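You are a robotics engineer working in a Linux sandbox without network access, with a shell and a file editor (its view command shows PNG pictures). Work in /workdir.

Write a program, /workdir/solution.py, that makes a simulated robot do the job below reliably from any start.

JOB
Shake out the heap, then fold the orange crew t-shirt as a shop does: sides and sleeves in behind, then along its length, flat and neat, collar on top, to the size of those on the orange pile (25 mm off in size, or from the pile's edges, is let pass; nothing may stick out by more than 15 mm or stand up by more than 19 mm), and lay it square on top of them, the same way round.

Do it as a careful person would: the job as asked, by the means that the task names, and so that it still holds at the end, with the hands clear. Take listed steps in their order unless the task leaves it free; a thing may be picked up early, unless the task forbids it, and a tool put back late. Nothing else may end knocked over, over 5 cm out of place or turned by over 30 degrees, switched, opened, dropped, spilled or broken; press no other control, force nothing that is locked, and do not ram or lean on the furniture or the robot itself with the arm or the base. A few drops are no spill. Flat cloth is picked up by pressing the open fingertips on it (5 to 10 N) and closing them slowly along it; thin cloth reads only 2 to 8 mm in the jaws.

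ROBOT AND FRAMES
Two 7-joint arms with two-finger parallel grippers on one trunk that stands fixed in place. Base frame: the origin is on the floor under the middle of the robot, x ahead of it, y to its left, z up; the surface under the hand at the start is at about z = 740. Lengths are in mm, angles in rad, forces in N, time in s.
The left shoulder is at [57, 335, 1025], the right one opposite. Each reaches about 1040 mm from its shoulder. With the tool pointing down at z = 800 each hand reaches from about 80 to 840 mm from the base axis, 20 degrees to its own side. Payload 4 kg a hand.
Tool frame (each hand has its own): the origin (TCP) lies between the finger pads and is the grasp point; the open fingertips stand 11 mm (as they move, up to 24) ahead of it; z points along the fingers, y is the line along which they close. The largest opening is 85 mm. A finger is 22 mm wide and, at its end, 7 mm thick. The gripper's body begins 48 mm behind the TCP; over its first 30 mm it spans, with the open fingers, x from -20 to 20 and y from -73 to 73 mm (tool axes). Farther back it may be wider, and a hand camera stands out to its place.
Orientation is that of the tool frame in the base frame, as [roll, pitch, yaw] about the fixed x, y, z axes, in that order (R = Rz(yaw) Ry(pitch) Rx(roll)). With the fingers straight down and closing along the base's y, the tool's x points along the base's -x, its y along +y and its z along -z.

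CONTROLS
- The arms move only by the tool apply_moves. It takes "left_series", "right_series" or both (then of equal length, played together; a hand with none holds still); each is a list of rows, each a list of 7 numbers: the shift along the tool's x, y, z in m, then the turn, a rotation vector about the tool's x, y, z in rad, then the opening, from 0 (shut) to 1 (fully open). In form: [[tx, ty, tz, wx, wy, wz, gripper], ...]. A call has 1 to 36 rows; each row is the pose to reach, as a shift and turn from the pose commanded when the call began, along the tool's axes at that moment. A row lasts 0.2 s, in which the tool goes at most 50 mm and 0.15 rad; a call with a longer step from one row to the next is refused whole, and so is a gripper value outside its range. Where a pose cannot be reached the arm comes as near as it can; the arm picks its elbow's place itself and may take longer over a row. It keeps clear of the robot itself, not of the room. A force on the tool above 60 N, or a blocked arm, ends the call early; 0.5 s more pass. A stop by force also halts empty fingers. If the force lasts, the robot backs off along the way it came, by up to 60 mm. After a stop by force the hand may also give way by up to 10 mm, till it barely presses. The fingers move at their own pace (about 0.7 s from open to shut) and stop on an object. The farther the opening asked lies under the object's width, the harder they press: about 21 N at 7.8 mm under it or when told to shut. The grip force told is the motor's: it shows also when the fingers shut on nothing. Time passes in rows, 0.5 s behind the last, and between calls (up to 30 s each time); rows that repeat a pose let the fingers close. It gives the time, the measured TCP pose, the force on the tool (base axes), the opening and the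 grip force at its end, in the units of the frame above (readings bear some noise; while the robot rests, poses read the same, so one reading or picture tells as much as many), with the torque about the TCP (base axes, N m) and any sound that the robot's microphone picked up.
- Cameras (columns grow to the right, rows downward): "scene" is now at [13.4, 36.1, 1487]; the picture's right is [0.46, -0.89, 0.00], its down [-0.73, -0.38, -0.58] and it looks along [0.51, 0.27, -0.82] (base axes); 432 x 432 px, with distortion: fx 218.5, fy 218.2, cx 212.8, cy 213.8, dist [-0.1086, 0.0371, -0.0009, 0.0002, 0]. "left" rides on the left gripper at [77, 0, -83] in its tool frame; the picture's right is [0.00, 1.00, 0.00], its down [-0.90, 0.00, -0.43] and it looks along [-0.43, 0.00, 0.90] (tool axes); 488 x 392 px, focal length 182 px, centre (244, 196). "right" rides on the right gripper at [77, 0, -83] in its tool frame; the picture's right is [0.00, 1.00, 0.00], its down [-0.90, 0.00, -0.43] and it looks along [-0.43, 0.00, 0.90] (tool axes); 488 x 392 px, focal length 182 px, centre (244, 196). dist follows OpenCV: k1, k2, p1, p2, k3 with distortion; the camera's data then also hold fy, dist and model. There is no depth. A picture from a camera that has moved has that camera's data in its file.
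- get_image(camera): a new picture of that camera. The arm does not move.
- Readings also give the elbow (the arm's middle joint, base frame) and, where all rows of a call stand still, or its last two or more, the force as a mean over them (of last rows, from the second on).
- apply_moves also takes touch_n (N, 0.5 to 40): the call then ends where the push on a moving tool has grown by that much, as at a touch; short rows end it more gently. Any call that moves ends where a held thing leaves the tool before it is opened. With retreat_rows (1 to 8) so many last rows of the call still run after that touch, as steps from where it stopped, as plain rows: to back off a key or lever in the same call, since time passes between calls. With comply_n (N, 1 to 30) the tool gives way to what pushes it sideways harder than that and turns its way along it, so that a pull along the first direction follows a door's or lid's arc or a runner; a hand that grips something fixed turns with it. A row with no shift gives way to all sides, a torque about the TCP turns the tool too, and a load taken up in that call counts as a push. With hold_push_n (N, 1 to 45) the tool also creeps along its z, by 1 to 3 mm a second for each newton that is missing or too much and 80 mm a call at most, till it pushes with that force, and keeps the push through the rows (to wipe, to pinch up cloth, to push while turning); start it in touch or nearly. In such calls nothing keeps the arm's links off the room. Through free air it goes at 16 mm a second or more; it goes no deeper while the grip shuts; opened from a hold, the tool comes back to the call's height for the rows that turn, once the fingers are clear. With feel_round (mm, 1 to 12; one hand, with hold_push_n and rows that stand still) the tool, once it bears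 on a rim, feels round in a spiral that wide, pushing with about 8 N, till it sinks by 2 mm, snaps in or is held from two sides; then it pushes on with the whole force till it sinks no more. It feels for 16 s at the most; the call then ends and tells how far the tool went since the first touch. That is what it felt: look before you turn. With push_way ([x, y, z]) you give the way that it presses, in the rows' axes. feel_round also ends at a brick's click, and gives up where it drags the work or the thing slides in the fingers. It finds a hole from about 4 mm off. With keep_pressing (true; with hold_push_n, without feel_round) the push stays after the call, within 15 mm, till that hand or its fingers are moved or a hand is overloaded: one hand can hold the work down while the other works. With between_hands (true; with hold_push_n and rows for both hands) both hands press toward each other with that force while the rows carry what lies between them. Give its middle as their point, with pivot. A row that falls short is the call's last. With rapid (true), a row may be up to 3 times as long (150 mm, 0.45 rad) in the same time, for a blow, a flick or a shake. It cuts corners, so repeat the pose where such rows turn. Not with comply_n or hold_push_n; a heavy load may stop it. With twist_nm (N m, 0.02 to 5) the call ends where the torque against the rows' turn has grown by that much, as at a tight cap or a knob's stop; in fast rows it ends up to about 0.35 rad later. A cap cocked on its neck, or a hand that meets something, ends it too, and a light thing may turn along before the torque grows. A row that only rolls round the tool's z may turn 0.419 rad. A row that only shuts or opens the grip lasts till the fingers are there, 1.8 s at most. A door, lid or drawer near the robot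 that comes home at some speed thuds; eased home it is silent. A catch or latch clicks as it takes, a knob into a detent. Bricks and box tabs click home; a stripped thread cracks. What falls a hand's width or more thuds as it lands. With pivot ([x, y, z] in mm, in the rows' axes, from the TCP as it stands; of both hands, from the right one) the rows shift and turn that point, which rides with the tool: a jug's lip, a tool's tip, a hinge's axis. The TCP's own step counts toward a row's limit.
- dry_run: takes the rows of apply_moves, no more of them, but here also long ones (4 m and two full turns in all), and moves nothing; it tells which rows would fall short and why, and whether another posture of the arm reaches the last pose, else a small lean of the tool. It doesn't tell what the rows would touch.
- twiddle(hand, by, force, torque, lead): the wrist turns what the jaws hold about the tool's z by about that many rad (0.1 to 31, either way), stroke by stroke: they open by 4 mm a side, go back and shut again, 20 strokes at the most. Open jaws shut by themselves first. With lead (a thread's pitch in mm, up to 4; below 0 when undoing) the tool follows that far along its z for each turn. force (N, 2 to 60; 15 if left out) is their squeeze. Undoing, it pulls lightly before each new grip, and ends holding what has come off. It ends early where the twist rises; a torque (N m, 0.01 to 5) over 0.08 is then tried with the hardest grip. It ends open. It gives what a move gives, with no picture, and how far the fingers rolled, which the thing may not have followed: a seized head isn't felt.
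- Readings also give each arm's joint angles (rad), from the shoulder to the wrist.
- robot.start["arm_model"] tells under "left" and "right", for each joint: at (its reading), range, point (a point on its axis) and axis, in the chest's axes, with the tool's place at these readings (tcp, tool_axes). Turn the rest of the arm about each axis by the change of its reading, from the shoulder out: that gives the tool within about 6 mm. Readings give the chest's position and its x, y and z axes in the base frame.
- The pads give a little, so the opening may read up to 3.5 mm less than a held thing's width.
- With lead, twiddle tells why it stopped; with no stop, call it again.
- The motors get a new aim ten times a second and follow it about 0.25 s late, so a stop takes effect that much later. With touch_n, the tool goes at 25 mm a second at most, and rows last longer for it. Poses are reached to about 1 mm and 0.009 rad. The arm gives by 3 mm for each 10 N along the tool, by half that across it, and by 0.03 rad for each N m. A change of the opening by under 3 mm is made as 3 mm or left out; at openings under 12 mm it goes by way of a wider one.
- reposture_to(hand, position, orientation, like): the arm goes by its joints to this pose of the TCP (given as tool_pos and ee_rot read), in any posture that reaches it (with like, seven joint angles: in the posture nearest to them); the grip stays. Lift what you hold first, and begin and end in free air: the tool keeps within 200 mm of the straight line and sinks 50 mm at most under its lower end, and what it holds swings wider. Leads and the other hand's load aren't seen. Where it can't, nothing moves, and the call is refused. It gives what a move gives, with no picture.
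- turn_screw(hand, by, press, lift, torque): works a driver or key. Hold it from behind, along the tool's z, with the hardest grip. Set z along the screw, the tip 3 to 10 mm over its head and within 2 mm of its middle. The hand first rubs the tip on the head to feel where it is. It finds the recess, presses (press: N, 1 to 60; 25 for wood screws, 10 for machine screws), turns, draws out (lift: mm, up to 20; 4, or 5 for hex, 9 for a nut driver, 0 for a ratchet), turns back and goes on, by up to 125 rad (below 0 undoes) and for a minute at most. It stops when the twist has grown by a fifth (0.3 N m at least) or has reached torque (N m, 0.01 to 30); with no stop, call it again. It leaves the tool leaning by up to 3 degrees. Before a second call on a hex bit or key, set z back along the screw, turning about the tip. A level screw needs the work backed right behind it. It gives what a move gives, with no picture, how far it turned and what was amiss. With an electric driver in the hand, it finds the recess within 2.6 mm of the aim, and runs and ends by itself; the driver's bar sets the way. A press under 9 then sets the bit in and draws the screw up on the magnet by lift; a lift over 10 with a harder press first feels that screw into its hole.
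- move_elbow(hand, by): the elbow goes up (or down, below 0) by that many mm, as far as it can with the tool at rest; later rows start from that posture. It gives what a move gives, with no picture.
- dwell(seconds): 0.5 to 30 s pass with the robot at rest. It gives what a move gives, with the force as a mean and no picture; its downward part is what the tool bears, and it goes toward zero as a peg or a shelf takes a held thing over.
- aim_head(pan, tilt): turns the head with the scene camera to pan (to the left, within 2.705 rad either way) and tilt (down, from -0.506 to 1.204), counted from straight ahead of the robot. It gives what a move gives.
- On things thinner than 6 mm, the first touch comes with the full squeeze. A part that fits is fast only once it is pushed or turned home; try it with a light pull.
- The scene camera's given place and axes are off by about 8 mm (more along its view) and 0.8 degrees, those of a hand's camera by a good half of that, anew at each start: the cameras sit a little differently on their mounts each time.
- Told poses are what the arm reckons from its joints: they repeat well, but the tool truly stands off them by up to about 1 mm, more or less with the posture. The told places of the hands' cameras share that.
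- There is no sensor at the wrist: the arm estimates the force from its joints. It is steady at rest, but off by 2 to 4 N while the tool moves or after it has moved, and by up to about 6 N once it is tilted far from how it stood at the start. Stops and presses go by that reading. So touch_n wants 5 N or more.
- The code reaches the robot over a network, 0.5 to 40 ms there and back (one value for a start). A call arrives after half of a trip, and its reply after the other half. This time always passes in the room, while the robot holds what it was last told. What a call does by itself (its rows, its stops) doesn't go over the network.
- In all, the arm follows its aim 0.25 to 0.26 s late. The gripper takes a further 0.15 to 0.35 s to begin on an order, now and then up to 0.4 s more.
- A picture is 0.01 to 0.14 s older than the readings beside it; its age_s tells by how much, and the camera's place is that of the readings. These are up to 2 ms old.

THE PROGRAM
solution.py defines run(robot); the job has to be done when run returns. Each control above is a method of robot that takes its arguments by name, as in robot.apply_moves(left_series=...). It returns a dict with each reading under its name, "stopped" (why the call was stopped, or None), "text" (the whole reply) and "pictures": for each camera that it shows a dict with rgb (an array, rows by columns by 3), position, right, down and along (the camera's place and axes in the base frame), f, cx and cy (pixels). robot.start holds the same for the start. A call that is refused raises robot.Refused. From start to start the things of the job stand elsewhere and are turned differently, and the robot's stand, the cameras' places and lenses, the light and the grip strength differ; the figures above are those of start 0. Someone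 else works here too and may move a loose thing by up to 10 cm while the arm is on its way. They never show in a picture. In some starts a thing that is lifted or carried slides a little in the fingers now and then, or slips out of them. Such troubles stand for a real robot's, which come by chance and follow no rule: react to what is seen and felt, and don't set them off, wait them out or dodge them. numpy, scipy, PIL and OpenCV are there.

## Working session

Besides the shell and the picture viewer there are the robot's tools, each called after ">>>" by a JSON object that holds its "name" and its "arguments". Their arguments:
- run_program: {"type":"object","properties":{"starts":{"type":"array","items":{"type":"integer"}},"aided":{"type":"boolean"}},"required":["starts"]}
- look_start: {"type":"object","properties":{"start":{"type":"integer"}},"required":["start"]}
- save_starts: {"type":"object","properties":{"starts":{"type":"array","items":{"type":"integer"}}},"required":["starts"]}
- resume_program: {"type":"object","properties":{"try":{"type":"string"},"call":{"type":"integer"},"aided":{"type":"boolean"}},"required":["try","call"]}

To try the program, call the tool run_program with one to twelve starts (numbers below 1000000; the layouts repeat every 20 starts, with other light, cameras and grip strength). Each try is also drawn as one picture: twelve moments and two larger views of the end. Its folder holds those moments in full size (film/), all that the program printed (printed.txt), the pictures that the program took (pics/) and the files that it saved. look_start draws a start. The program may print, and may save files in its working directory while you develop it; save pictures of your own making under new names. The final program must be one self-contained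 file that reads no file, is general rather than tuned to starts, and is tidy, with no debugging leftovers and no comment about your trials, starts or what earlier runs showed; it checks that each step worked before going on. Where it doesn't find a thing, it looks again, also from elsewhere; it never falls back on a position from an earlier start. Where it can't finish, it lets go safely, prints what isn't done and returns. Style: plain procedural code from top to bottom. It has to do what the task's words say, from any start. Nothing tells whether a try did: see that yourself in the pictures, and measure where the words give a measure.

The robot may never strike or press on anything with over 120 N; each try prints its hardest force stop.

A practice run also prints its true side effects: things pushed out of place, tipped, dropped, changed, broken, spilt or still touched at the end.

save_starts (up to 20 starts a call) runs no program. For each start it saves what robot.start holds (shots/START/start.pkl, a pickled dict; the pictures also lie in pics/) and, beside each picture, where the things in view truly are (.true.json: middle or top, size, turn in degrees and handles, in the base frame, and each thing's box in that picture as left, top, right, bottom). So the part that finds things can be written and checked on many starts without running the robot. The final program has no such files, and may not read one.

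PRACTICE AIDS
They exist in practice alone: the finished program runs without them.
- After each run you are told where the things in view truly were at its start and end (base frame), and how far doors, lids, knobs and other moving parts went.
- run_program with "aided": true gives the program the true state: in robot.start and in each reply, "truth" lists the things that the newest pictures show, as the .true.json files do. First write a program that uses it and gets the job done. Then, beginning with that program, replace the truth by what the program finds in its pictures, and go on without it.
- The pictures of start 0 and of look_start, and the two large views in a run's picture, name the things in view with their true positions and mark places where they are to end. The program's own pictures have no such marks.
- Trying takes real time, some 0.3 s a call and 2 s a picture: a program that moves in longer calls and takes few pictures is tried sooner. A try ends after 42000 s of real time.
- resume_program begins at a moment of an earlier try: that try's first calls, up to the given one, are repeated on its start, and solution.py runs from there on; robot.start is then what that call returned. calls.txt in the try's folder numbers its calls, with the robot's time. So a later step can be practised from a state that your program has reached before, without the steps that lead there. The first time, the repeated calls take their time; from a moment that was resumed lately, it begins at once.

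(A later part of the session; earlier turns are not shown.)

```bash
cd /workdir; ls; wc -l src/*; cat build.sh; cat src/a_head.py src/b_motion.py
```

```text
build.sh
data
exp
lg.sh
loc.sh
local
old
pics
pr.sh
runs
shots
sim
solution.py
src
start0
tools
view
    136 src/a_head.py
    129 src/b_motion.py
    200 src/c_vision.py
    140 src/d_fit.py
    257 src/e_steps.py
    230 src/f_fold.py
    108 src/g_run.py
      0 src/old
     77 src/z_dev.py
   1277 total
#!/bin/bash
cd /workdir; cat src/[a-g]_*.py src/z_dev.py > solution.py
"""Shake out the heaped t-shirt, fold it as a shop does and lay it on the pile."""

import re

import cv2
import numpy as np
from scipy.ndimage import gaussian_filter1d
from scipy.spatial import cKDTree
from scipy.spatial.transform import Rotation

HANDS = ("left", "right")
OTHER = {"left": "right", "right": "left"}
SIDE = {"left": 1.0, "right": -1.0}
SHOULDER = {"left": np.array([57.0, 335.0, 1025.0]), "right": np.array([57.0, -335.0, 1025.0])}
HAND_LENGTH = 310.0  # from the wrist to the tool's origin
CAMERA_ON_HAND = np.array([77.0, 0.0, -83.0])
JAWS = 85.0
TABLE = 740.0
TABLE_EDGE = 245.0
UP = np.array([0.0, 0.0, 1.0])

state = {}  # the robot, its last reply, each hand's commanded pose, and the pile


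class Setback(Exception):
    """A step did not work, so that the shirt has to be looked at afresh."""


class DeadEnd(Exception):
    """The job cannot be finished."""


# ---------------------------------------------------------------- geometry

def unit(vector):
    vector = np.asarray(vector, float)
    return vector / max(np.linalg.norm(vector), 1e-9)


def heading(angle):
    return np.array([np.cos(angle), np.sin(angle)])


def angle_of(vector):
    return float(np.arctan2(vector[1], vector[0]))


def wrapped(angle):
    return (angle + np.pi) % (2 * np.pi) - np.pi


def distance(a, b):
    return float(np.linalg.norm(np.subtract(a, b)))


def at_height(spots, z):
    spots = np.asarray(spots, float)[..., :2]
    return np.concatenate([spots, np.full(spots.shape[:-1] + (1,), z)], -1)


def turned(points, angle):
    c, s = np.cos(angle), np.sin(angle)
    return np.asarray(points, float) @ np.array([[c, s], [-s, c]])


def placed(frame, points):
    """Table places of points given in a flat frame."""
    return turned(points, frame["angle"]) + frame["origin"]


def mirrored(point, line):
    along = unit(line[1] - line[0])
    return 2 * (line[0] + (point - line[0]) @ along * along) - point


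def unplaced(frame, points):
    return turned(np.asarray(points, float) - frame["origin"], -frame["angle"])


def rotation(vector):
    return Rotation.from_rotvec(vector).as_matrix()


def turn_between(first, second):
    return Rotation.from_matrix(first.T @ second).as_rotvec()


def azimuth(hand, point):
    return angle_of(np.asarray(point[:2]) - SHOULDER[hand][:2])


def pointing(yaw, lean=0.0, toward=None):
    """Fingers down with the tool's x at yaw, then leant toward a bearing (by default the yaw)."""
    toward = yaw if toward is None else toward
    upright = rotation(yaw * UP) @ np.diag([1.0, -1.0, -1.0])
    return rotation(lean * np.array([np.sin(toward), -np.cos(toward), 0.0])) @ upright


def tilt_and_yaw(axes):
    """An orientation as the turn that leans it from upright, and its yaw."""
    tilt = unit(np.cross(axes[:, 2], UP)) * np.arccos(np.clip(-axes[2, 2], -1, 1))
    return tilt, angle_of((rotation(-tilt) @ axes)[:, 0])


def wrist_span(hand, point, axes):
    return distance(point - HAND_LENGTH * axes[:, 2], SHOULDER[hand])


def in_air(hand, point, yaw=None):
    """A pose in free air, leaning away from the shoulder as far as the reach asks."""
    point, away = np.asarray(point, float), azimuth(hand, point)
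    choices = [pointing(away if yaw is None else yaw, lean, away) for lean in np.arange(0, 1.56, 0.03)]
    return {"at": point, "axes": min(choices, key=lambda axes: max(wrist_span(hand, point, axes), 630.0))}


def tips_ahead(width):
    """How far the fingertips stand ahead of the tool's origin at an opening."""
    return 11 + 55 * (np.sqrt(1 - (0.652 - (JAWS - width) / 114) ** 2) - 0.758)


def table_axes(hand, spot, yaw=None, least=0.0):
    """An orientation with both fingertips level that reaches the spot, its yaw near the one asked."""
    away = azimuth(hand, spot)
    off = 0.0 if yaw is None else wrapped(2 * (yaw - away)) / 2
    choices = [pointing(away + share * off, lean) for share in np.linspace(1, 0, 11) for lean in np.arange(least, 1.07, 0.02)]
    return min(choices, key=lambda axes: max(wrist_span(hand, tips_on(spot, TABLE, axes)["at"], axes), 712.0))


def within_reach(hand, spots, reach=975.0):
    spots = np.asarray(spots)
    return (np.linalg.norm(spots - SHOULDER[hand][:2], axis=-1) < reach) & (spots[..., 0] > TABLE_EDGE + 5)


def tips_on(spot, z, axes, width=5.0):
    """The pose in which the lowest edge of the fingertips is at height z over the spot."""
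    return {"at": at_height(spot, z + 11 * abs(axes[2, 0])) - tips_ahead(width) * axes[:, 2], "axes": axes}


# ---------------------------------------------------------------- motion

def measured(hand):
    reply = state["reply"]
    return {"at": np.array(reply[hand + "_tool_pos"], float),
            "axes": Rotation.from_euler("xyz", reply[hand + "_ee_rot"]).as_matrix()}


def lag(hand, pose):
    """How far the hand is from a pose, in mm; a radian counts as 150 mm."""
    now = measured(hand)
    return max(distance(now["at"], pose["at"]), 150 * np.linalg.norm(turn_between(now["axes"], pose["axes"])))


def note(reply):
    """Keep a reply; a hand that is not where it was sent goes on from where it is."""
    state["reply"] = reply
    for hand in HANDS:
        if lag(hand, state[hand]) > 8:
            state[hand].update(measured(hand))


def waypoints(legs, speed):
    """Cut legs into rows. A leg names, for either hand, a new place, axes or opening."""
    hands = [hand for hand in HANDS if any(hand in leg for leg in legs)]
    rows = {hand: [dict(state[hand])] for hand in hands}
    for leg in legs:
        starts = {hand: rows[hand][-1] for hand in hands}
        ends = {hand: {**starts[hand], **leg.get(hand, {})} for hand in hands}
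        turns = {hand: turn_between(starts[hand]["axes"], ends[hand]["axes"]) for hand in hands}
        way = max(distance(starts[hand]["at"], ends[hand]["at"]) for hand in hands)
        turn = max(np.linalg.norm(turns[hand]) for hand in hands)
        count = int(np.ceil(max(leg.get("rows", 1), way / (0.2 * leg.get("speed", speed)), turn / 0.3)))
        for hand in hands:
            start, end = starts[hand], ends[hand]
            rows[hand] += [{"at": start["at"] + share * (end["at"] - start["at"]),
                            "axes": start["axes"] @ rotation(share * turns[hand]),
                            "open": start["open"] + share * (end["open"] - start["open"])}
                           for share in np.arange(1, count + 1) / count]
    return {hand: rows[hand][1:] for hand in hands}


def send(rows, **options):
    """Send one call's rows; gives the reason why it was stopped, if it was."""
    series = {}
    for hand, poses in rows.items():
        at, axes = state[hand]["at"], state[hand]["axes"]
        series[hand + "_series"] = [[*(axes.T @ (pose["at"] - at) / 1000).tolist(),
                                     *turn_between(axes, pose["axes"]).tolist(),
                                     float(np.clip(pose["open"] / JAWS, 0, 1))] for pose in poses]
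    try:
        reply = state["robot"].apply_moves(**series, **options)
    except state["robot"].Refused as refusal:
        log("REFUSED", refusal)  # DEV
        raise Setback("a move was refused: %s" % refusal) from None
    for hand, poses in rows.items():
        state[hand] = dict(poses[-1])
    note(reply)
    trace(rows, reply)  # DEV
    if reply["stopped"] or not options.get("rapid"):
        for hand in rows:
            state[hand].update(measured(hand))
    return reply["stopped"]


def play(rows):
    """Run one call's rows. Where some of the cloth leaves the fingers but they still hold, go on."""
    keeping = [hand for hand in HANDS if holds(hand) and (hand not in rows or rows[hand][-1]["open"] == 0)]
    for _ in range(3):
        stopped = send(rows, rapid=True)
        if not stopped:
            return
        row = re.search(r"row (\d+).*left the tool", stopped)
        if not row or not all(holds(hand) for hand in keeping):
            break
        legs = [dict(zip(rows, poses)) for poses in zip(*rows.values())]
        rows = waypoints(legs[min(int(row[1]), len(legs)) - 1:], 650.0)
    raise Setback("a move was stopped: %s" % stopped)


def move(*legs, speed=450.0):
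    """Run legs in calls of a few seconds each, and make sure that the hands arrive."""
    rows = waypoints(legs, speed)
    count = len(next(iter(rows.values())))
    for part in np.array_split(np.arange(count), int(np.ceil(count / 15))):
        play({hand: [poses[row] for row in part] for hand, poses in rows.items()})
        goals = {hand: poses[part[-1]] for hand, poses in rows.items()}
        if max(lag(hand, goals[hand]) for hand in goals) > 10:
            play({hand: poses[:36] for hand, poses in waypoints([goals, {}], 250.0).items()})
        if max(lag(hand, goals[hand]) for hand in goals) > 40:
            raise Setback("a hand could not get to its place")


def repose(hand, pose):
    """Take the arm to a pose by its joints, with the elbow up and the wrist untwisted."""
    easy = [-SIDE[hand] * azimuth(hand, pose["at"]), 0.3, 0.0, 1.3, 0.0, 1.1, 0.0]
    try:
        note(state["robot"].reposture_to(hand=hand, position=pose["at"].tolist(), like=easy,
                                         orientation=Rotation.from_matrix(pose["axes"]).as_euler("xyz").tolist()))
    except state["robot"].Refused as refusal:  # DEV
        log("REFUSED", refusal)  # DEV
    except state["robot"].Refused:
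        pass
    state[hand].update(measured(hand))
    log("repose", hand, state["reply"][hand + "_joint angles"], state[hand]["at"])  # DEV


def untwist(hand):
    """Bring back an arm that has wound itself toward the end of a joint's range."""
    joints = state["reply"][hand + "_joint angles"]
    if abs(joints[2]) > 1.3 or abs(joints[4]) > 1.7:
        repose(hand, state[hand])


def shifted(hands, shift):
    return {hand: {"at": state[hand]["at"] + shift} for hand in hands}


def holds(hand):
    return state[hand]["open"] == 0 and state["reply"][hand + "_gripper_width"] > 1.0


def carry(hands, *legs, speed=450.0):
    """Move, and make sure that these hands still hold the cloth."""
    move(*legs, speed=speed)
    if not all(holds(hand) for hand in hands):
        raise Setback("the cloth slipped from the fingers")wc: src/old: Is a directory
```

```bash
cd /workdir; cat src/e_steps.py
```

```text
# ---------------------------------------------------------------- handling cloth

LAYER = 2.0
PARKED = {"left": (480, 660, 1150), "right": (420, -340, 1200)}


def camera_over(hand, spot, z, yaw=None, lean=0.42):
    """The pose, with open jaws, that puts the hand's camera at a height over a spot."""
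    axes = pointing(azimuth(hand, spot) if yaw is None else yaw, lean)
    return {"at": at_height(spot, z) - axes @ CAMERA_ON_HAND, "axes": axes, "open": JAWS}


def go_and_look(poses):
    """Take empty hands to poses from which to look; where an arm is in its own way, it goes by its joints."""
    try:
        move(poses, {}, speed=650.0)
    except Setback:
        for hand in poses:
            repose(hand, poses[hand])


def picture_from_above(spot):
    """The right hand's picture of what lies at a spot; always taken alike, so that the camera's errors cancel."""
    go_and_look({"left": {**in_air("left", PARKED["left"]), "open": JAWS},
                 "right": camera_over("right", np.minimum(spot - [30, 0], [760, 150]), 1230, 0.0, 0.15)})
    return snap("right")


def look():
    """Take the empty hands up, and find the shirt with their cameras."""
    poses = {"left": camera_over("left", (345, 380), 1400, 0.0, 0.41), "right": camera_over("right", (400, 60), 1300, 0.7)}
    poses = {hand: poses[hand] for hand in HANDS if not holds(hand)}
    go_and_look(poses)
    pictures = [snap(hand) for hand in poses]
    shirt = {**shirt_in(pictures), "picture": pictures[0]}
    if shirt["area"] > 165000 and not state["head"]:
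        adjust_head_camera(shirt)
    for hand in poses:
        untwist(hand)
    return shirt


def pressing(hand, spot, level, axes, width, force):
    """The pose in which fingertips that have just been set down at a level press with about a force."""
    excess = state["reply"][hand + "_wrist_force"][2] - force
    return tips_on(spot, max(level + np.clip(excess / 3.3, -3.0, 10.0), TABLE + 1.0) - 1.0, axes, width)


def press_and_shut(spots, axes, width, layers, force):
    """Set the open fingertips on the cloth, close them along it and lift a little."""
    level = TABLE + LAYER * layers - 2.5
    above = {hand: {**tips_on(spots[hand], level + 70, axes[hand], width), "open": width} for hand in spots}
    above.update({hand: in_air(hand, PARKED[hand]) for hand in HANDS if hand not in spots and not holds(hand)})
    move(above, {}, {**{hand: tips_on(spots[hand], level, axes[hand], width) for hand in spots}, "speed": 200.0}, speed=650.0)
    down = {hand: pressing(hand, spots[hand], level, axes[hand], width / 2, force)["at"] for hand in spots}
    move({hand: {"at": down[hand] - 3 * np.cross(axes[hand][:, 1], UP), "open": 0.6 * width} for hand in spots},
         {hand: {"at": down[hand], "open": 0.0} for hand in spots})
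    move({"rows": 3}, shifted(spots, 25 * UP))


def pinch(spots, axes, inward, width, layers=2, force=8.0, tilt=0.0, thickness=(1.0, JAWS)):
    """Pinch the cloth at a spot for each hand, till it has a thickness in the jaws.

    With too little a hand tries again harder and farther in, with too much more lightly.
    With a tilt, the outer finger stands lower than the inner one, and scoops up the edge.
    """
    closing = {hand: axes[hand][:, 1] * np.sign(axes[hand][:2, 1] @ (inward - spots[hand])) for hand in spots}
    axes = {hand: rotation(tilt * np.cross(closing[hand], UP)) @ axes[hand] for hand in spots}
    wanting, effort = list(spots), 0
    for attempt in range(5):
        again = {hand: spots[hand] + 8 * max(effort, 0) * unit(inward - spots[hand]) for hand in wanting}
        log("pinch", again, width, effort)  # DEV
        press_and_shut(again, axes, min(width * 1.22 ** max(effort, 0), JAWS), layers, force + 2 * effort)
        got = {hand: state["reply"][hand + "_gripper_width"] for hand in spots}
        wanting = [hand for hand in spots if not thickness[0] < got[hand] < thickness[1]]
        if not wanting or attempt >= 2 and all(holds(hand) for hand in spots) or attempt == 4:
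            break
        if any(holds(hand) for hand in wanting):
            spread_out(wanting, TABLE + LAYER * layers, width, 40)
        effort += 1 if got[wanting[0]] <= thickness[0] else -1
    if not all(holds(hand) for hand in spots):
        let_go(list(spots))
        raise Setback("the fingers closed on nothing")


def let_go(hands, away=(0.0, 0.0), width=40.0):
    """Open the jaws where they are, and take them up clear of the cloth."""
    move({hand: {"open": width} for hand in hands}, shifted(hands, at_height(away, 4)), shifted(hands, at_height(away, 100)), speed=300.0)


def spread_out(hands, level, width=52.0, rise=100):
    """Let go by opening the fingertips while they press, which draws the pinched cloth flat again."""
    spots = {hand: fingertips(hand)[:2] for hand in hands}
    move({hand: tips_on(spots[hand], level, state[hand]["axes"]) for hand in hands}, speed=150.0)
    down = {hand: pressing(hand, spots[hand], level, state[hand]["axes"], width / 2, 6.0) for hand in hands}
    move(down, {hand: {"open": width} for hand in hands}, {hand: {"at": down[hand]["at"] + rise * UP} for hand in hands}, speed=300.0)


def shake(hands, times):
    carry(hands, *[shifted(hands, -110 * UP), shifted(hands, 0 * UP)] * times, {"rows": 2}, speed=600.0)


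def abreast(middle, z, span, bearing):
    """Both hands in the air, span apart, across a bearing."""
    poses = {hand: in_air(hand, at_height(middle + SIDE[hand] * span / 2 * heading(bearing + np.pi / 2), z + 20), bearing + state["yaws"][hand])
             for hand in HANDS}
    return {hand: {**pose, "at": pose["at"] - 20 * UP - tips_ahead(5) * pose["axes"][:, 2]} for hand, pose in poses.items()}


def fingertips(hand):
    return state[hand]["at"] + tips_ahead(5) * state[hand]["axes"][:, 2]


def hands_apart():
    return distance(fingertips("left"), fingertips("right"))


# ---------------------------------------------------------------- shaking out

HANGING_HEIGHT = 1545.0
# For each hand: where it lets the shirt hang, the way it then draws it, and where the other hand waits.
DRAWING = {"left": ((590, 100), 1.6, (480, -260)), "right": ((450, 255), -0.42, (520, 640))}


def take_lowest_point(hand):
    """Hang and shake the shirt from one hand, trail it onto the table, and pinch its end with the other.

    Gives the length of cloth between the hands.
    """
    other = OTHER[hand]
    spot, bearing, aside = DRAWING[hand]
    spot, way = np.array(spot, float), heading(bearing)
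    legs = [shifted([hand], 80 * UP), {hand: in_air(hand, at_height(spot, 1150)), other: in_air(other, at_height(aside, 1080))}]
    if holds(other):
        legs += [{other: {"open": JAWS}}]
    carry([hand], *legs, {hand: in_air(hand, at_height(spot, HANGING_HEIGHT))}, speed=600.0)
    for arm in HANDS:
        untwist(arm)
    shake([hand], 2)
    picture = snap("scene")
    across = heading(angle_of(spot - picture["position"][:2]) + np.pi / 2)
    length = np.clip(HANGING_HEIGHT - hanging_in(picture, state[hand]["at"], across)["outline"][:, 1].min(), 380, 740)
    log("hang", hand, length)  # DEV
    for again in (False, True):
        trail = [{hand: in_air(hand, at_height(spot + gone * way, TABLE + length - sunk))} for gone, sunk in ((50, 5), (200, 80), (420, 175))]
        trail[-1][other] = camera_over(other, spot + 185 * way - 110 * heading(azimuth(other, spot)), 1140)
        back = [{other: in_air(other, at_height(aside, 1080))}, {hand: in_air(hand, at_height(spot, TABLE + length + 150)), "rows": 7}]
        carry([hand], *back * again, *trail, {}, speed=400.0)
        tip = tip_of(shirt_in([snap(other)])["outline"], -way, 18)
        trailing = distance(tip, fingertips(hand)[:2])
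        length = fingertips(hand)[2] - TABLE + 0.65 * trailing
        log("trail", trailing, length)  # DEV
        if trailing > 130:
            break
        length -= 70
    if not within_reach(other, tip) or trailing < 100:
        raise Setback("the end of the shirt is out of reach")
    axes = table_axes(other, tip, bearing)
    if other == "left":  # turned about, so that its wrist has room to turn with the shirt later
        move({other: {"axes": pointing(1.2)}}, speed=650.0)
        axes = table_axes(other, tip, bearing - 0.25) @ rotation(np.pi * UP)
    state["yaws"][other] = np.pi / 2 if other == "left" else 0.0
    pinch({other: tip}, {other: axes}, tip + 100 * way, 50.0)
    return length


def raise_between(slack, taut):
    """Lift the shirt between both hands, stretch it from a slack span till it pulls, and shake it.

    Gives the span, and how far the shirt hangs down.
    """
    middle, z = np.array([540.0, 340.0]), 1430.0
    carry(HANDS, shifted(HANDS, 70 * UP), abreast(middle, 1130, min(slack, hands_apart() + 100), 0.0),
          abreast(middle, z, slack, 0.0), {}, speed=550.0)
    pulled = send(waypoints([abreast(middle, z, taut, 0.0)], 50.0), touch_n=6.0)
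    span = hands_apart() - 14 * bool(pulled)
    log("span", slack, taut, span)  # DEV
    wide, low = abreast(middle, z, span, 0.0), abreast(middle, z - 110, span, 0.0)
    carry(HANDS, wide, low, wide, low, wide, {"rows": 2}, speed=600.0)
    return span, z - hanging_in(snap("scene"), at_height(middle, z), np.array([0.0, 1.0]))["outline"][:, 1].min()


def lay_down(span, depth):
    """Lower the hanging shirt till it touches and draw it out flat, turning so that its collar comes near.

    The left hand lets go; the right one holds on, just above the pile's height.
    """
    anchor, reach = np.array([376.0, 595.0]), min(depth, 430)
    course = [(-50, depth + 35, -0.2), (-35, depth - 10, -0.24), (55, depth - 40, -0.43),
              (0.5 * reach, 0.55 * depth, -0.66), (reach - 110, 125, -0.68), (reach, 62, -0.68)]
    legs = [abreast(anchor + gone * heading(bearing) - 138 * heading(bearing + np.pi / 2), TABLE + height, span, bearing)
            for gone, height, bearing in course]
    corner = legs[-1]["left"]["at"][:2] + tips_ahead(5) * legs[-1]["left"]["axes"][:2, 2]
    legs[-1]["left"] = tips_on(corner, TABLE + 25, table_axes("left", corner, state["yaws"]["left"] - 0.68))
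    carry(HANDS, {**legs[0], "rows": 7}, {"rows": 2})
    peek("lay")  # DEV
    carry(HANDS, *legs[1:-1], {**legs[-1], "speed": 250.0}, speed=350.0)
    spread_out(["left"], TABLE + 5)


def lay_from_far_ends(hand):
    """From a hold at any point, find far ends of the shirt by hanging it, and lay it out between two of them."""
    for _ in range(3):
        length = take_lowest_point(hand)
        hand = OTHER[hand]
        if length > 560:
            break
    span, depth = raise_between(min(length - 60, 650), min(length + 110, 720))
    log("depth", depth)  # DEV
    lay_down(span, np.clip(depth, 300, 620))


def take_with(hand, spot, inward):
    other = OTHER[hand]
    move({other: in_air(other, PARKED[other]), hand: in_air(hand, at_height(spot, 1000))}, speed=650.0)
    pinch({hand: spot}, {hand: table_axes(hand, spot, angle_of(spot - inward))}, inward, 50.0, layers=3)
    state["yaws"][hand] = 0.0


def take_anywhere(shirt, bearing=None):
    """Pinch the outline where it lies toward a bearing, or else where it sticks out farthest."""
    rim = np.array([point for point in shirt["outline"] if any(within_reach(hand, point) for hand in HANDS)])
    if not len(rim):
        raise Setback("the shirt is out of reach")
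    rays = rim - shirt["middle"]
    lengths = np.linalg.norm(rays, axis=1)
    best = np.argmax(lengths if bearing is None else rays @ heading(bearing) / lengths)
    spot = tip_of(rim[np.linalg.norm(rim - rim[best], axis=1) < 60], unit(rays[best]), 20)
    take_with("right" if distance(spot, SHOULDER["right"][:2]) < 880 else "left", spot, shirt["middle"])


def lies_on_diagonal(shirt, fit):
    """Whether the shirt lies flat and face down, but for one corner of the hem that is folded over its back."""
    if fit["score"] < 850 or fit["ink"] > 300 or abs(wrapped(fit["angle"] - np.pi / 2 - 0.08)) > 0.25 or not holds("right"):
        return False
    crease = edge_line(unplaced(fit, shirt["outline"]), -1, (120, 380))
    log("crease", crease, np.polyval(crease, 247), unplaced(fit, fingertips("right")[:2]))  # DEV
    return abs(np.polyval(crease, 247)) < 45 and abs(crease[0] + 1.0) < 0.27


def shake_out():
    """Open the shirt out until it lies on its diagonal; gives it and the pattern's place."""
    while True:
        held = [hand for hand in HANDS if holds(hand)]
        if held:
            lay_from_far_ends(held[0])
        shirt = look()
        fit = fit_pattern(shirt)
        log_fit(fit, shirt)  # DEV
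        if lies_on_diagonal(shirt, fit) or held and MOCK:
            return shirt, fit
        check_time()
        if not holds("right"):
            state["tries"] += 1
            take_anywhere(shirt, None if shirt["area"] < 100000 else np.pi + 0.9 * (-1) ** state["tries"])
```

```bash
cd /workdir; cat src/f_fold.py
```

```text
# ---------------------------------------------------------------- folding

SIDE_LEVELS = np.linspace(20, 615, 44)  # the levels above the hem at which the sides' creases are checked


def arch(first, target, start, end, height, rise=400.0):
    """Poses along an arch on which a flap hangs without pulling, turning from one orientation to another."""
    (tilt, yaw), (last_tilt, last_yaw) = tilt_and_yaw(start), tilt_and_yaw(end)
    return [tips_on(first + share * (target - first), TABLE + height + min(0.42 * distance(target, first) * np.sin(np.pi * share), rise),
                    rotation(tilt + share * (last_tilt - tilt)) @ pointing(yaw + share * wrapped(last_yaw - yaw)))
            for share in np.linspace(0.125, 1, 8)]


def swing_over(arches):
    """Carry what the hands hold along an arch for each, slowing down at the end."""
    legs = [dict(zip(arches, poses)) for poses in zip(*arches.values())]
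    carry(list(arches), *legs[:-1], {**legs[-1], "speed": 200.0}, {}, speed=450.0)


def fold_over(anchor, crease, outward, grips, slack, ending, layers, rise=400.0):
    """Carry what the hands hold over a crease's places in an anchored frame, till the cloth folds there, and let go.

    grips are the places where the held cloth would lie flat, slack is what the bend takes up on the way
    of each hand, and ending gives the last orientation of a hand that has to turn with the cloth.
    The middle of a side's crease is drawn in when it is taut and bulges when it is slack, which the right hand evens out.
    """
    start, out = {hand: state[hand]["axes"] for hand in HANDS}, turned(outward, anchor["angle"])
    ends = placed(follow(anchor, snap("scene")), crease[[0, len(crease) // 2, -1]])
    along, half = unit(ends[2] - ends[0]), distance(ends[0], ends[2]) / 2
    targets = {hand: mirrored(grips[hand], line) + slack[hand] * out for hand, line in zip(HANDS, (ends[:2], ends[1:]))}
    way_back, first = {hand: [] for hand in HANDS}, 0
    for _ in range(4):
        arches = {hand: arch(grips[hand], targets[hand], start[hand], ending.get(hand, table_axes(hand, targets[hand], None, 0.55)),
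                             LAYER * layers + 12, rise) for hand in HANDS}
        swing_over({hand: way_back[hand] + arches[hand][first:] for hand in HANDS})
        picture = snap("scene")
        frame = follow(anchor, picture)
        gaps = edge_gaps(picture, placed(frame, crease), np.tile(out, (len(crease), 1)), TABLE + 1.6 * layers, 70)
        bow = bow_of(gaps)
        short = {hand: np.polyval(bow, np.clip((targets[hand] - ends[1]) @ along / half, -0.85, 0.85)) for hand in HANDS}
        waist = bow[0] if outward[0] else 0.0
        log("short", short, waist, gaps[::3])  # DEV
        overdrawn = min(short.values()) < -11 or waist > 11
        if max(short.values()) < 8 and waist > -12 and not overdrawn:
            break
        for hand in HANDS:
            targets[hand] = targets[hand] - np.clip(1.9 * short[hand], -80, 80) * out
        targets["right"] -= np.clip(2.5 * waist, -30, 50) * (abs(waist) > 8) * along
        first = 3 if overdrawn else 6
        way_back = {hand: arches[hand][-2:first - 2:-1] for hand in HANDS}
    move(shifted(HANDS, -7 * UP), speed=150.0)
    let_go(HANDS, -38 * out, 24.0)
    return frame


def held_places():
    return {hand: fingertips(hand)[:2] for hand in HANDS}


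def open_flap(shirt, fit):
    """Turn the folded corner of the hem out, so that the shirt lies open; the left hand keeps it.

    The corner is found by the hem's stitching and the shadow of the side's edge.
    """
    stitch = 208 + faint_line(shirt["picture"], fit, np.array([208, 430]), np.array([0, -150]), [1, 0], 33, [(-7, 0.5), (0, -1), (7, 0.5)])
    edge = 480 + faint_line(shirt["picture"], fit, np.array([180, 480]), np.array([-110, 0]), [0, 1], 48, [(-4, 1), (3, -1)])
    log("flap", stitch, edge)  # DEV
    spot, target = placed(fit, [stitch - 3, edge - 17]), placed(fit, [-168, 30])
    pinch({"left": spot}, {"left": table_axes("left", spot, 1.5)}, placed(fit, [0, 247]), 25.0, layers=5.1, force=2.0, thickness=(1.7, 4.0))
    swing_over({"left": arch(spot, target, state["left"]["axes"], table_axes("left", target), 42)})
    anchor = anchored(fit, shirt, [1, 0.55], 262)
    if follow(anchor, snap("scene"))["in place"] < 0.35 and not MOCK:
        raise Setback("the shirt did not open flat")
    return anchor


def strip_width(up):
    """How wide the shirt is folded: a little narrower toward the hem, which is to lie hidden."""
    return state["pile"]["size"][1] + np.interp(up, [0, 320, 620], [-38, -16, -16])


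def fold_right_side(frame):
    """Fold the side whose sleeve and corner the hands hold onto the back.

    A hand that stands far out holds the sleeve's end, low down. Nearer in it holds the sleeve's top,
    and the loose end rolls into the fold and swells it, so that the fold is tucked in farther there.
    """
    across, up = unplaced(frame, held_places()["right"])
    loose = np.interp(across, [-266, -254], [0, 1])
    sleeve = [across, 497 + loose * (up - 509)]
    crease = np.c_[loose * np.interp(SIDE_LEVELS, [150, 480], [0, 10]) - strip_width(SIDE_LEVELS) / 2, SIDE_LEVELS]
    log("sleeve", across, up, sleeve)  # DEV
    return fold_over(frame, crease, [-1, 0], {"left": placed(frame, [-212, 20]), "right": placed(frame, sleeve)},
                     {"left": 34, "right": 38}, {"right": pointing(1.1, 0.55, 1.25)}, 5)


def fold_left_side(frame):
    """Fold the other side onto the back, so that the strip is as wide as the pile."""
    shirt = look()
    fit = settle(frame, *resample(shirt["outline"], 4))
    log_fit(fit, shirt)  # DEV
    middles = edges_across(unplaced(fit, shirt["outline"]), -1, SIDE_LEVELS) + strip_width(SIDE_LEVELS) / 2
    middle = np.percentile(middles[SIDE_LEVELS > 320], 25)
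    crease = np.c_[middle + strip_width(SIDE_LEVELS) / 2, SIDE_LEVELS]
    points = {"right": best_spot(shirt, fit, "right", [1, 0.5], 16), "left": best_spot(shirt, fit, "left", [1, -1], 16)}
    log("side", points, middles[::3], middle)  # DEV
    if abs(middle) > 70 or points["left"][0] - crease[0, 0] < 40 or points["right"][0] - crease[-1, 0] < 90:
        raise Setback("the shirt does not lie with one side folded and the other out")
    spots = {hand: placed(fit, points[hand]) for hand in HANDS}
    pinch(spots, {hand: table_axes(hand, spots[hand], None, lean) for hand, lean in zip(HANDS, (0.58, 0.86))}, placed(fit, [0, 300]), 38.0)
    return fold_over(anchored(fit, shirt, [-1, 0], -60), crease, [1, 0], held_places(), {"left": 10, "right": 48},
                     {"right": pointing(-0.5, 0.35, 1.1)}, 6)


def strip_in(shirt, fit, length):
    """The pattern's frame, set on the middle of the upper part of a shirt folded to about a length, and the outline in it."""
    local = unplaced(fit, shirt["outline"])
    low, high = local[:, 1].min(), local[:, 1].max()
    sides = [edges_across(local, side, np.linspace(max(low + 30, high - 330), high - 65, 12)) for side in (-1, 1)]
    log("strip", [edges_across(local, side, np.linspace(low + 40, high - 65, 7)) for side in (-1, 1)], low, high)  # DEV
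    if abs(high - low - length) > 85 or abs(np.median(sides[1] - sides[0]) - state["pile"]["size"][1]) > 70:
        raise Setback("a fold did not give the size that it should")
    frame = {"origin": placed(fit, [np.median(np.mean(sides, axis=0)), 0]), "angle": fit["angle"]}
    return frame, unplaced(frame, shirt["outline"])


def fold_length(frame):
    """Fold the hem up over the back, so that the packet is as long as those on the pile."""
    shirt = look()
    frame, local = strip_in(shirt, frame, LENGTH)
    level, bearing = local[:, 1].max() - state["pile"]["size"][0] + 8, frame["angle"] - np.pi / 2
    hem = np.median(local[local[:, 1] < local[:, 1].min() + 45, 1])
    sides = [np.polyval(edge_line(local, side, (hem + 35, hem + 115)), hem + 19) for side in (-1, 1)]
    spots = {}
    for hand in HANDS:
        across = np.mean(sides) + SIDE[hand] * max((sides[1] - sides[0]) / 2 - 30, 88)
        spot = placed(frame, [across, edge_at(local, across, -1) + 19])
        spots[hand] = spot - 1.15 * max(distance(spot, SHOULDER[hand][:2]) - 1015, 0) * heading(bearing)
    log("hem", hem, sides, level)  # DEV
    pinch(spots, {hand: table_axes(hand, spots[hand]) for hand in HANDS}, placed(frame, [0, 130]), 76.0, layers=3, force=9.0, tilt=0.1)
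    aside = turned([np.mean(sides), 0], frame["angle"])
    ending = {hand: pointing(bearing - SIDE[hand] * 2.3, 0.45, bearing - SIDE[hand] * 2.1) for hand in HANDS}
    return fold_over(anchored(frame, shirt, [0, 1], level + 90), np.linspace([110, level], [-110, level], 30), [0, -1],
                     {hand: spot - aside for hand, spot in held_places().items()}, {"left": 32, "right": 36}, ending, 12, 28.0)


def at_fold(hand, bearing, pitch=0.0):
    """A hand that leans in from the packet's side, closes across its fold, and is pitched toward a bearing."""
    return rotation(at_height(pitch * heading(bearing - np.pi / 2), 0)) @ pointing(bearing - SIDE[hand] * 1.52, 0.62)


def holding(grip, middle, z, bearing, slope=0.0):
    """Both hands at the packet's fold, to either side of a point; the packet runs down from it, sloping toward a bearing."""
    toward_collar = at_height(np.sin(slope) * heading(bearing), -np.cos(slope))
    offset = at_height(grip["half"] * heading(bearing + np.pi / 2), 0) + grip["stagger"] * toward_collar
    choices = []
    for pitch in np.arange(0, 1.55, 0.04):
        axes = {hand: at_fold(hand, bearing, pitch) for hand in HANDS}
        poses = {hand: {"at": at_height(middle, z) + SIDE[hand] * offset - tips_ahead(5) * axes[hand][:, 2], "axes": axes[hand]} for hand in HANDS}
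        strain = sum(max(abs(wrist_span(hand, *poses[hand].values()) - 510) - 180, 0) for hand in HANDS)
        choices.append((strain + 20 * abs(pitch - 0.47 * slope), poses))
    return min(choices, key=lambda choice: choice[0])[1]


def lift_onto_pile(frame):
    """Lift the packet by its fold, and lay it on the pile with its front up and its collar away."""
    find_pile(state["pile"]["origin"])
    packet, pile = shirt_in([picture_from_above(placed(frame, [0, 490]))], TABLE + 16), state["pile"]
    frame, local = strip_in(packet, frame, pile["size"][0])
    sides = [edges_across(local, side, local[:, 1].min() + np.array([30, 40])).mean() for side in (-1, 1)]
    across = {hand: np.mean(sides) + SIDE[hand] * (pile["size"][1] / 2 - 72) for hand in HANDS}
    crease = {hand: edge_at(local, across[hand], -1) for hand in HANDS}
    length = local[:, 1].max() - (crease["left"] + crease["right"]) / 2
    log("packet", sides, crease, length)  # DEV
    spots = {hand: placed(frame, [across[hand], crease[hand] + 18]) for hand in HANDS}
    start, bearing = (spots["left"] + spots["right"]) / 2, frame["angle"] - np.pi / 2
    pinch(spots, {hand: at_fold(hand, bearing) for hand in HANDS}, packet["middle"], 64.0, layers=3, tilt=0.16, thickness=(5.0, JAWS))
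    grip = {"half": (across["left"] - across["right"]) / 2, "stagger": (crease["left"] - crease["right"]) / 2}
    clear, way = pile["top"] + length + 25, -(length - 15) * heading(bearing)
    rising = [holding(grip, start + 0.7 * (1 - np.cos(phase)) * way, TABLE + 25 + (length - 15) * np.sin(phase), bearing, phase - 1.57)
              for phase in (0.4, 0.8, 1.2, 1.57)]
    far, near = length / 2 + 18, -length / 2 + 23
    course = [(far, length + 25, 0.0), (far, length - 10, 0.0), (far - 40, length - 40, 0.1), (far - 120, length - 115, 0.4),
              (near + 120, 135, 0.9), (near + 40, 60, 1.3), (near, 22, 1.5)]
    legs = [holding(grip, placed(pile, [along, 0]), pile["top"] + height, pile["angle"], slope) for along, height, slope in course]
    carry(HANDS, *rising, holding(grip, start + 0.5 * way, clear, bearing), legs[0], {"rows": 2}, speed=350.0)
    peek("over pile")  # DEV
    carry(HANDS, *legs[1:], {}, speed=250.0)
    let_go(HANDS, -48 * heading(pile["angle"]), 30.0)
    move({"left": in_air("left", (450, 250, 1100))}, speed=650.0)


def bumps_on_pile():
    """The places where the laid shirt stands up from its usual level, and by how much; the highest first."""
    pile = state["pile"]
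    pictures = [picture_from_above(pile["origin"] + [0, aside]) for aside in (60, -60)]
    places = placed(pile, np.stack(np.meshgrid(np.arange(-165, 150, 1.5), np.arange(-112, 113, 1.5), indexing="ij"), -1))
    heights = heights_at(pictures, places, pile["top"] + np.arange(-10, 70, 2.0))
    log("heights", np.percentile(heights, [5, 50, 95, 100]))  # DEV
    heights, bumps = heights - np.median(heights), []
    for _ in range(VARIANT["pats"]):
        top = np.unravel_index(heights.argmax(), heights.shape)
        bumps.append((places[top], heights[top]))
        heights[np.linalg.norm(places - places[top], axis=-1) < 42] = 0
    log("bumps", [[*unplaced(pile, place), height] for place, height in bumps])  # DEV
    return bumps


def pat_flat():
    """Press down whatever stands up from the laid shirt; gives the height of the highest bump that is left."""
    for enough in VARIANT["enough"]:
        bumps = bumps_on_pile()
        if bumps[0][1] < enough:
            return bumps[0][1]
        legs = []
        for place in [place for place, height in bumps if height > 7]:
            high, low = ({"right": {**tips_on(place, state["pile"]["top"] + z, table_axes("right", place), 22), "open": 22.0}} for z in (62, VARIANT["pat"]))
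            legs += [high, {**low, "speed": 130.0}, {}, high]
        move(legs[0], {}, speed=650.0)
        move(*legs[1:], speed=400.0)


def overhang():
    """How far the cloth reaches beyond the pile's near, right, far and left edge."""
    pile = state["pile"]
    found = patches(orange_at([picture_from_above(pile["origin"])], at_height(GRID, pile["top"] + 6)), GRID, 40000)
    local = unplaced(pile, min(found, key=lambda patch: distance(patch["middle"], pile["origin"]))["outline"])
    return np.r_[-local.min(0), local.max(0)] - np.tile(pile["size"] / 2, 2)
```

```bash
cd /workdir; cat src/g_run.py src/z_dev.py
```

```text
# ---------------------------------------------------------------- the job

def check_time():
    if state["reply"]["clock"] > TIME_LIMIT:
        raise DeadEnd("the shirt would not lie flat in the time")


def find_pile(spot):
    """Look for the pile near a spot and then elsewhere, till it is seen from straight above."""
    elsewhere = [(480.0, -380.0), (760.0, -380.0), (620.0, -50.0)]
    for _ in range(7):
        found = patches(orange_at([picture_from_above(spot)], at_height(GRID, TABLE + 32)), GRID, 40000)
        if found:
            pile = rectangle_of(min(found, key=lambda patch: patch["middle"][1])["outline"])
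            spot, last = pile["origin"], spot
            if distance(spot, last) < 25:
                state["pile"] = {**pile, "top": TABLE + 39}
                log("pile", state["pile"])  # DEV
                return
        elif elsewhere:
            spot = np.array(elsewhere.pop(0))
    raise DeadEnd("the orange pile is not to be seen")


def free_hands(keep_right=False):
    """Set down what the hands hold, and take them up open; the right hand may keep its hold."""
    hands = ["left"] if keep_right and holds("right") else HANDS
    aloft = [hand for hand in HANDS if holds(hand) and state[hand]["at"][2] > TABLE + 120]
    try:
        if hands == HANDS and len(aloft) == 2:
            span = min(hands_apart(), 500)
            move(abreast(np.array([450.0, 330.0]), 1100, span, 0.0), abreast(np.array([700.0, 330.0]), TABLE + 110, span, 0.0))
        elif hands == HANDS and aloft:
            hand, other = aloft[0], OTHER[aloft[0]]
            move(shifted([other], 60 * UP), {other: in_air(other, at_height(DRAWING[hand][2], 1080)), hand: in_air(hand, [480, 280, 1300])},
                 {hand: in_air(hand, [620, 280, TABLE + 130])})
    except Setback as setback:
        print("Letting go where the hands are, as", setback)
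    hands = [hand for hand in hands if holds(hand) or state[hand]["at"][2] < TABLE + 150]
    if hands:
        let_go(hands)


def begin(robot):
    state.update(robot=robot, reply=robot.start, tries=0, head={}, yaws={"left": 0.0, "right": 0.0})
    for hand in HANDS:
        state[hand] = {**measured(hand), "open": JAWS}
    unwound = {hand: azimuth(hand, state[hand]["at"]) - SIDE[hand] * robot.start[hand + "_joint angles"][6] / 2 for hand in HANDS}
    move({hand: {"at": state[hand]["at"] + 60 * UP, "axes": pointing(unwound[hand])} for hand in HANDS},
         {"left": camera_over("left", (560, 480), 1250), "right": camera_over("right", (590, -250), 1230, 0.0, 0.15)}, speed=650.0)
    note(robot.aim_head(pan=0.3, tilt=0.6))
    find_pile(np.array([620.0, -250.0]))


def persist(step, frame):
    """Run a step that begins with a look; where it is set back, let go and run it once more."""
    try:
        return step(frame)
    except Setback as setback:
        print("Once more, as", setback)
        log("SETBACK", setback)  # DEV
        free_hands()
        return step(frame)


def fold_and_lay():
    """Shake the shirt out, fold it and lay it on the pile, beginning anew whenever it loses its shape."""
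    for setbacks in range(12):
        try:
            if setbacks:
                check_time()
                free_hands(keep_right=setbacks % 3 > 0)
            frame = fold_right_side(open_flap(*shake_out()))
            frame = persist(fold_left_side, frame)
            frame = persist(fold_length, frame)
            return persist(lift_onto_pile, frame)
        except Setback as setback:
            print("Beginning anew, as", setback)
            log("SETBACK", setback)  # DEV
    raise DeadEnd("the shirt lost its shape again and again")


def clear_hands():
    try:
        free_hands()
        go_and_look({hand: {**in_air(hand, PARKED[hand]), "open": JAWS} for hand in HANDS})
    except Setback as setback:
        print("The hands may not be clear:", setback)


def run(robot):
    missing = "the shirt is not folded and laid on the pile"
    try:
        begin(robot)
        fold_and_lay()
        missing = "the shirt on the pile is not flattened and checked"
        state["all"] = True  # DEV
        bump, beyond = pat_flat(), overhang()
        log("END", bump, beyond)  # DEV
        finale()  # DEV
    except (Setback, DeadEnd) as reason:
        print("Not done: %s, as %s." % (missing, reason))
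        return clear_hands()
    print("The shirt lies folded on the pile, at most %.0f mm beyond its edges and %.0f mm uneven." % (max(beyond.max(), 0), bump))
    if beyond.max() > 25 or bump > 19:
        print("Not done: it does not lie as square and flat as asked.")


import os, re, time
START = int(re.findall(r"\d+", os.getcwd())[-1])
TIME_LIMIT = float(os.environ.get("TL", 70))
MOCK = "/local/" in os.getcwd()
K = int(os.environ.get("VAR", START)) % 12
VARIANT = dict(enough=((9, 99), (8, 10, 99))[K % 2], pat=(12, 7)[K // 2 % 2], pats=(4, 6)[K % 2])
T0 = time.time()
LOG = open("log.txt", "w", buffering=1)


def brief(x):
    if isinstance(x, dict):
        return "{" + " ".join("%s=%s" % (k, brief(v)) for k, v in x.items()) + "}"
    if isinstance(x, (np.ndarray, list, tuple)):
        return "[" + ",".join(brief(v) for v in x) + "]"
    return ("%.0f" if abs(x) > 8 else "%.2f") % x if isinstance(x, (float, np.floating)) else str(x)


def log(*a):
    print("%.1f" % state["reply"]["clock"], *[brief(x) for x in a], file=LOG)


def trace(rows, r):
    import inspect
    who = [f.function for f in inspect.stack()[2:8] if f.function not in ("move", "play", "carry", "go_and_look", "<module>")][:2]
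    log("  .", "<".join(who), len(next(iter(rows.values()))), *["| %s %s F%s w%.1f lag%.0f q%s" % (h[0], brief(r[h + "_tool_pos"]), np.round(r[h + "_wrist_force"]).astype(int).tolist(), r[h + "_gripper_width"], lag(h, rows[h][-1]), np.round(r[h + "_joint angles"], 1).tolist()) for h in rows], r["stopped"] or "", "t%d" % (time.time() - T0))
    state.setdefault("tape", []).append({h: [(p["at"].tolist(), p["axes"].tolist(), p["open"]) for p in v] for h, v in rows.items()})
    if "/local/" in os.getcwd():
        import json
        json.dump(state["tape"], open("tape.json", "w"))


def trace_truth(camera, r):
    if camera == "scene":
        import json
        state.setdefault("arms", []).append({k: np.asarray(v).tolist() for k, v in state["reply"].items() if k.endswith(("_elbow", "_tool_pos", "_ee_rot"))})
        json.dump(state["arms"], open("arms.json", "w"))
    t = r.get("truth") or []
    t = t["things"] if isinstance(t, dict) else t
    log("  pic", camera, *[{k: v for k, v in th.items() if k not in ("name", "box")} for th in t if camera != "right" or state.get("all") if th["name"].startswith("orange") or state.get("all")])


def log_fit(fit, shirt):
    log("FIT", dict(score=fit["score"], origin=fit["origin"], angle=wrapped(fit["angle"]), ink=fit["ink"], face=fit.get("face"), area=shirt["area"] / 1000, neck=share_met(fit, (-85, 85), (600, 700)),
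                    sh=[share_met(fit, (s * 85, s * 200), (600, 700)) for s in (-1, 1)], sl=[share_met(fit, (s * 200, s * 400), (380, 700)) for s in (-1, 1)],
                    side=[share_met(fit, (s * 235, s * 260), (30, 370)) for s in (-1, 1)], hem=[share_met(fit, (s * 150, s * 250), (0, 100)) for s in (-1, 1)]))


def peek(tag, both=False):
    log(tag)
    snap("scene")


def profile(tag):
    log(tag)
    state["all"] = tag == "end"
    snap("scene")


def finale():
    pile = state["pile"]
    go_and_look({"left": camera_over("left", pile["origin"] + [-60, 400], 1000, -1.3, 0.75)})
    snap("left")


def from_flat(robot):
    begin(robot)
    fit = {"origin": np.array([930.0, 250.0]), "angle": np.pi / 2 + 0.07, "score": 0, "ink": 0}
    shirt = look()
    fit = settle(fit, *resample(shirt["outline"], 4))
    spots = {"left": placed(fit, [-222, 20]), "right": placed(fit, [-330, 520])}
    pinch(spots, {"left": table_axes("left", spots["left"]), "right": table_axes("right", spots["right"], -0.68)}, placed(fit, [0, 300]), 40.0)
    frame = fold_right_side(anchored(fit, shirt, [1, 0.55], 262))
    lift_onto_pile(fold_length(fold_left_side(frame)))
    log("END", pat_flat(), overhang())
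```

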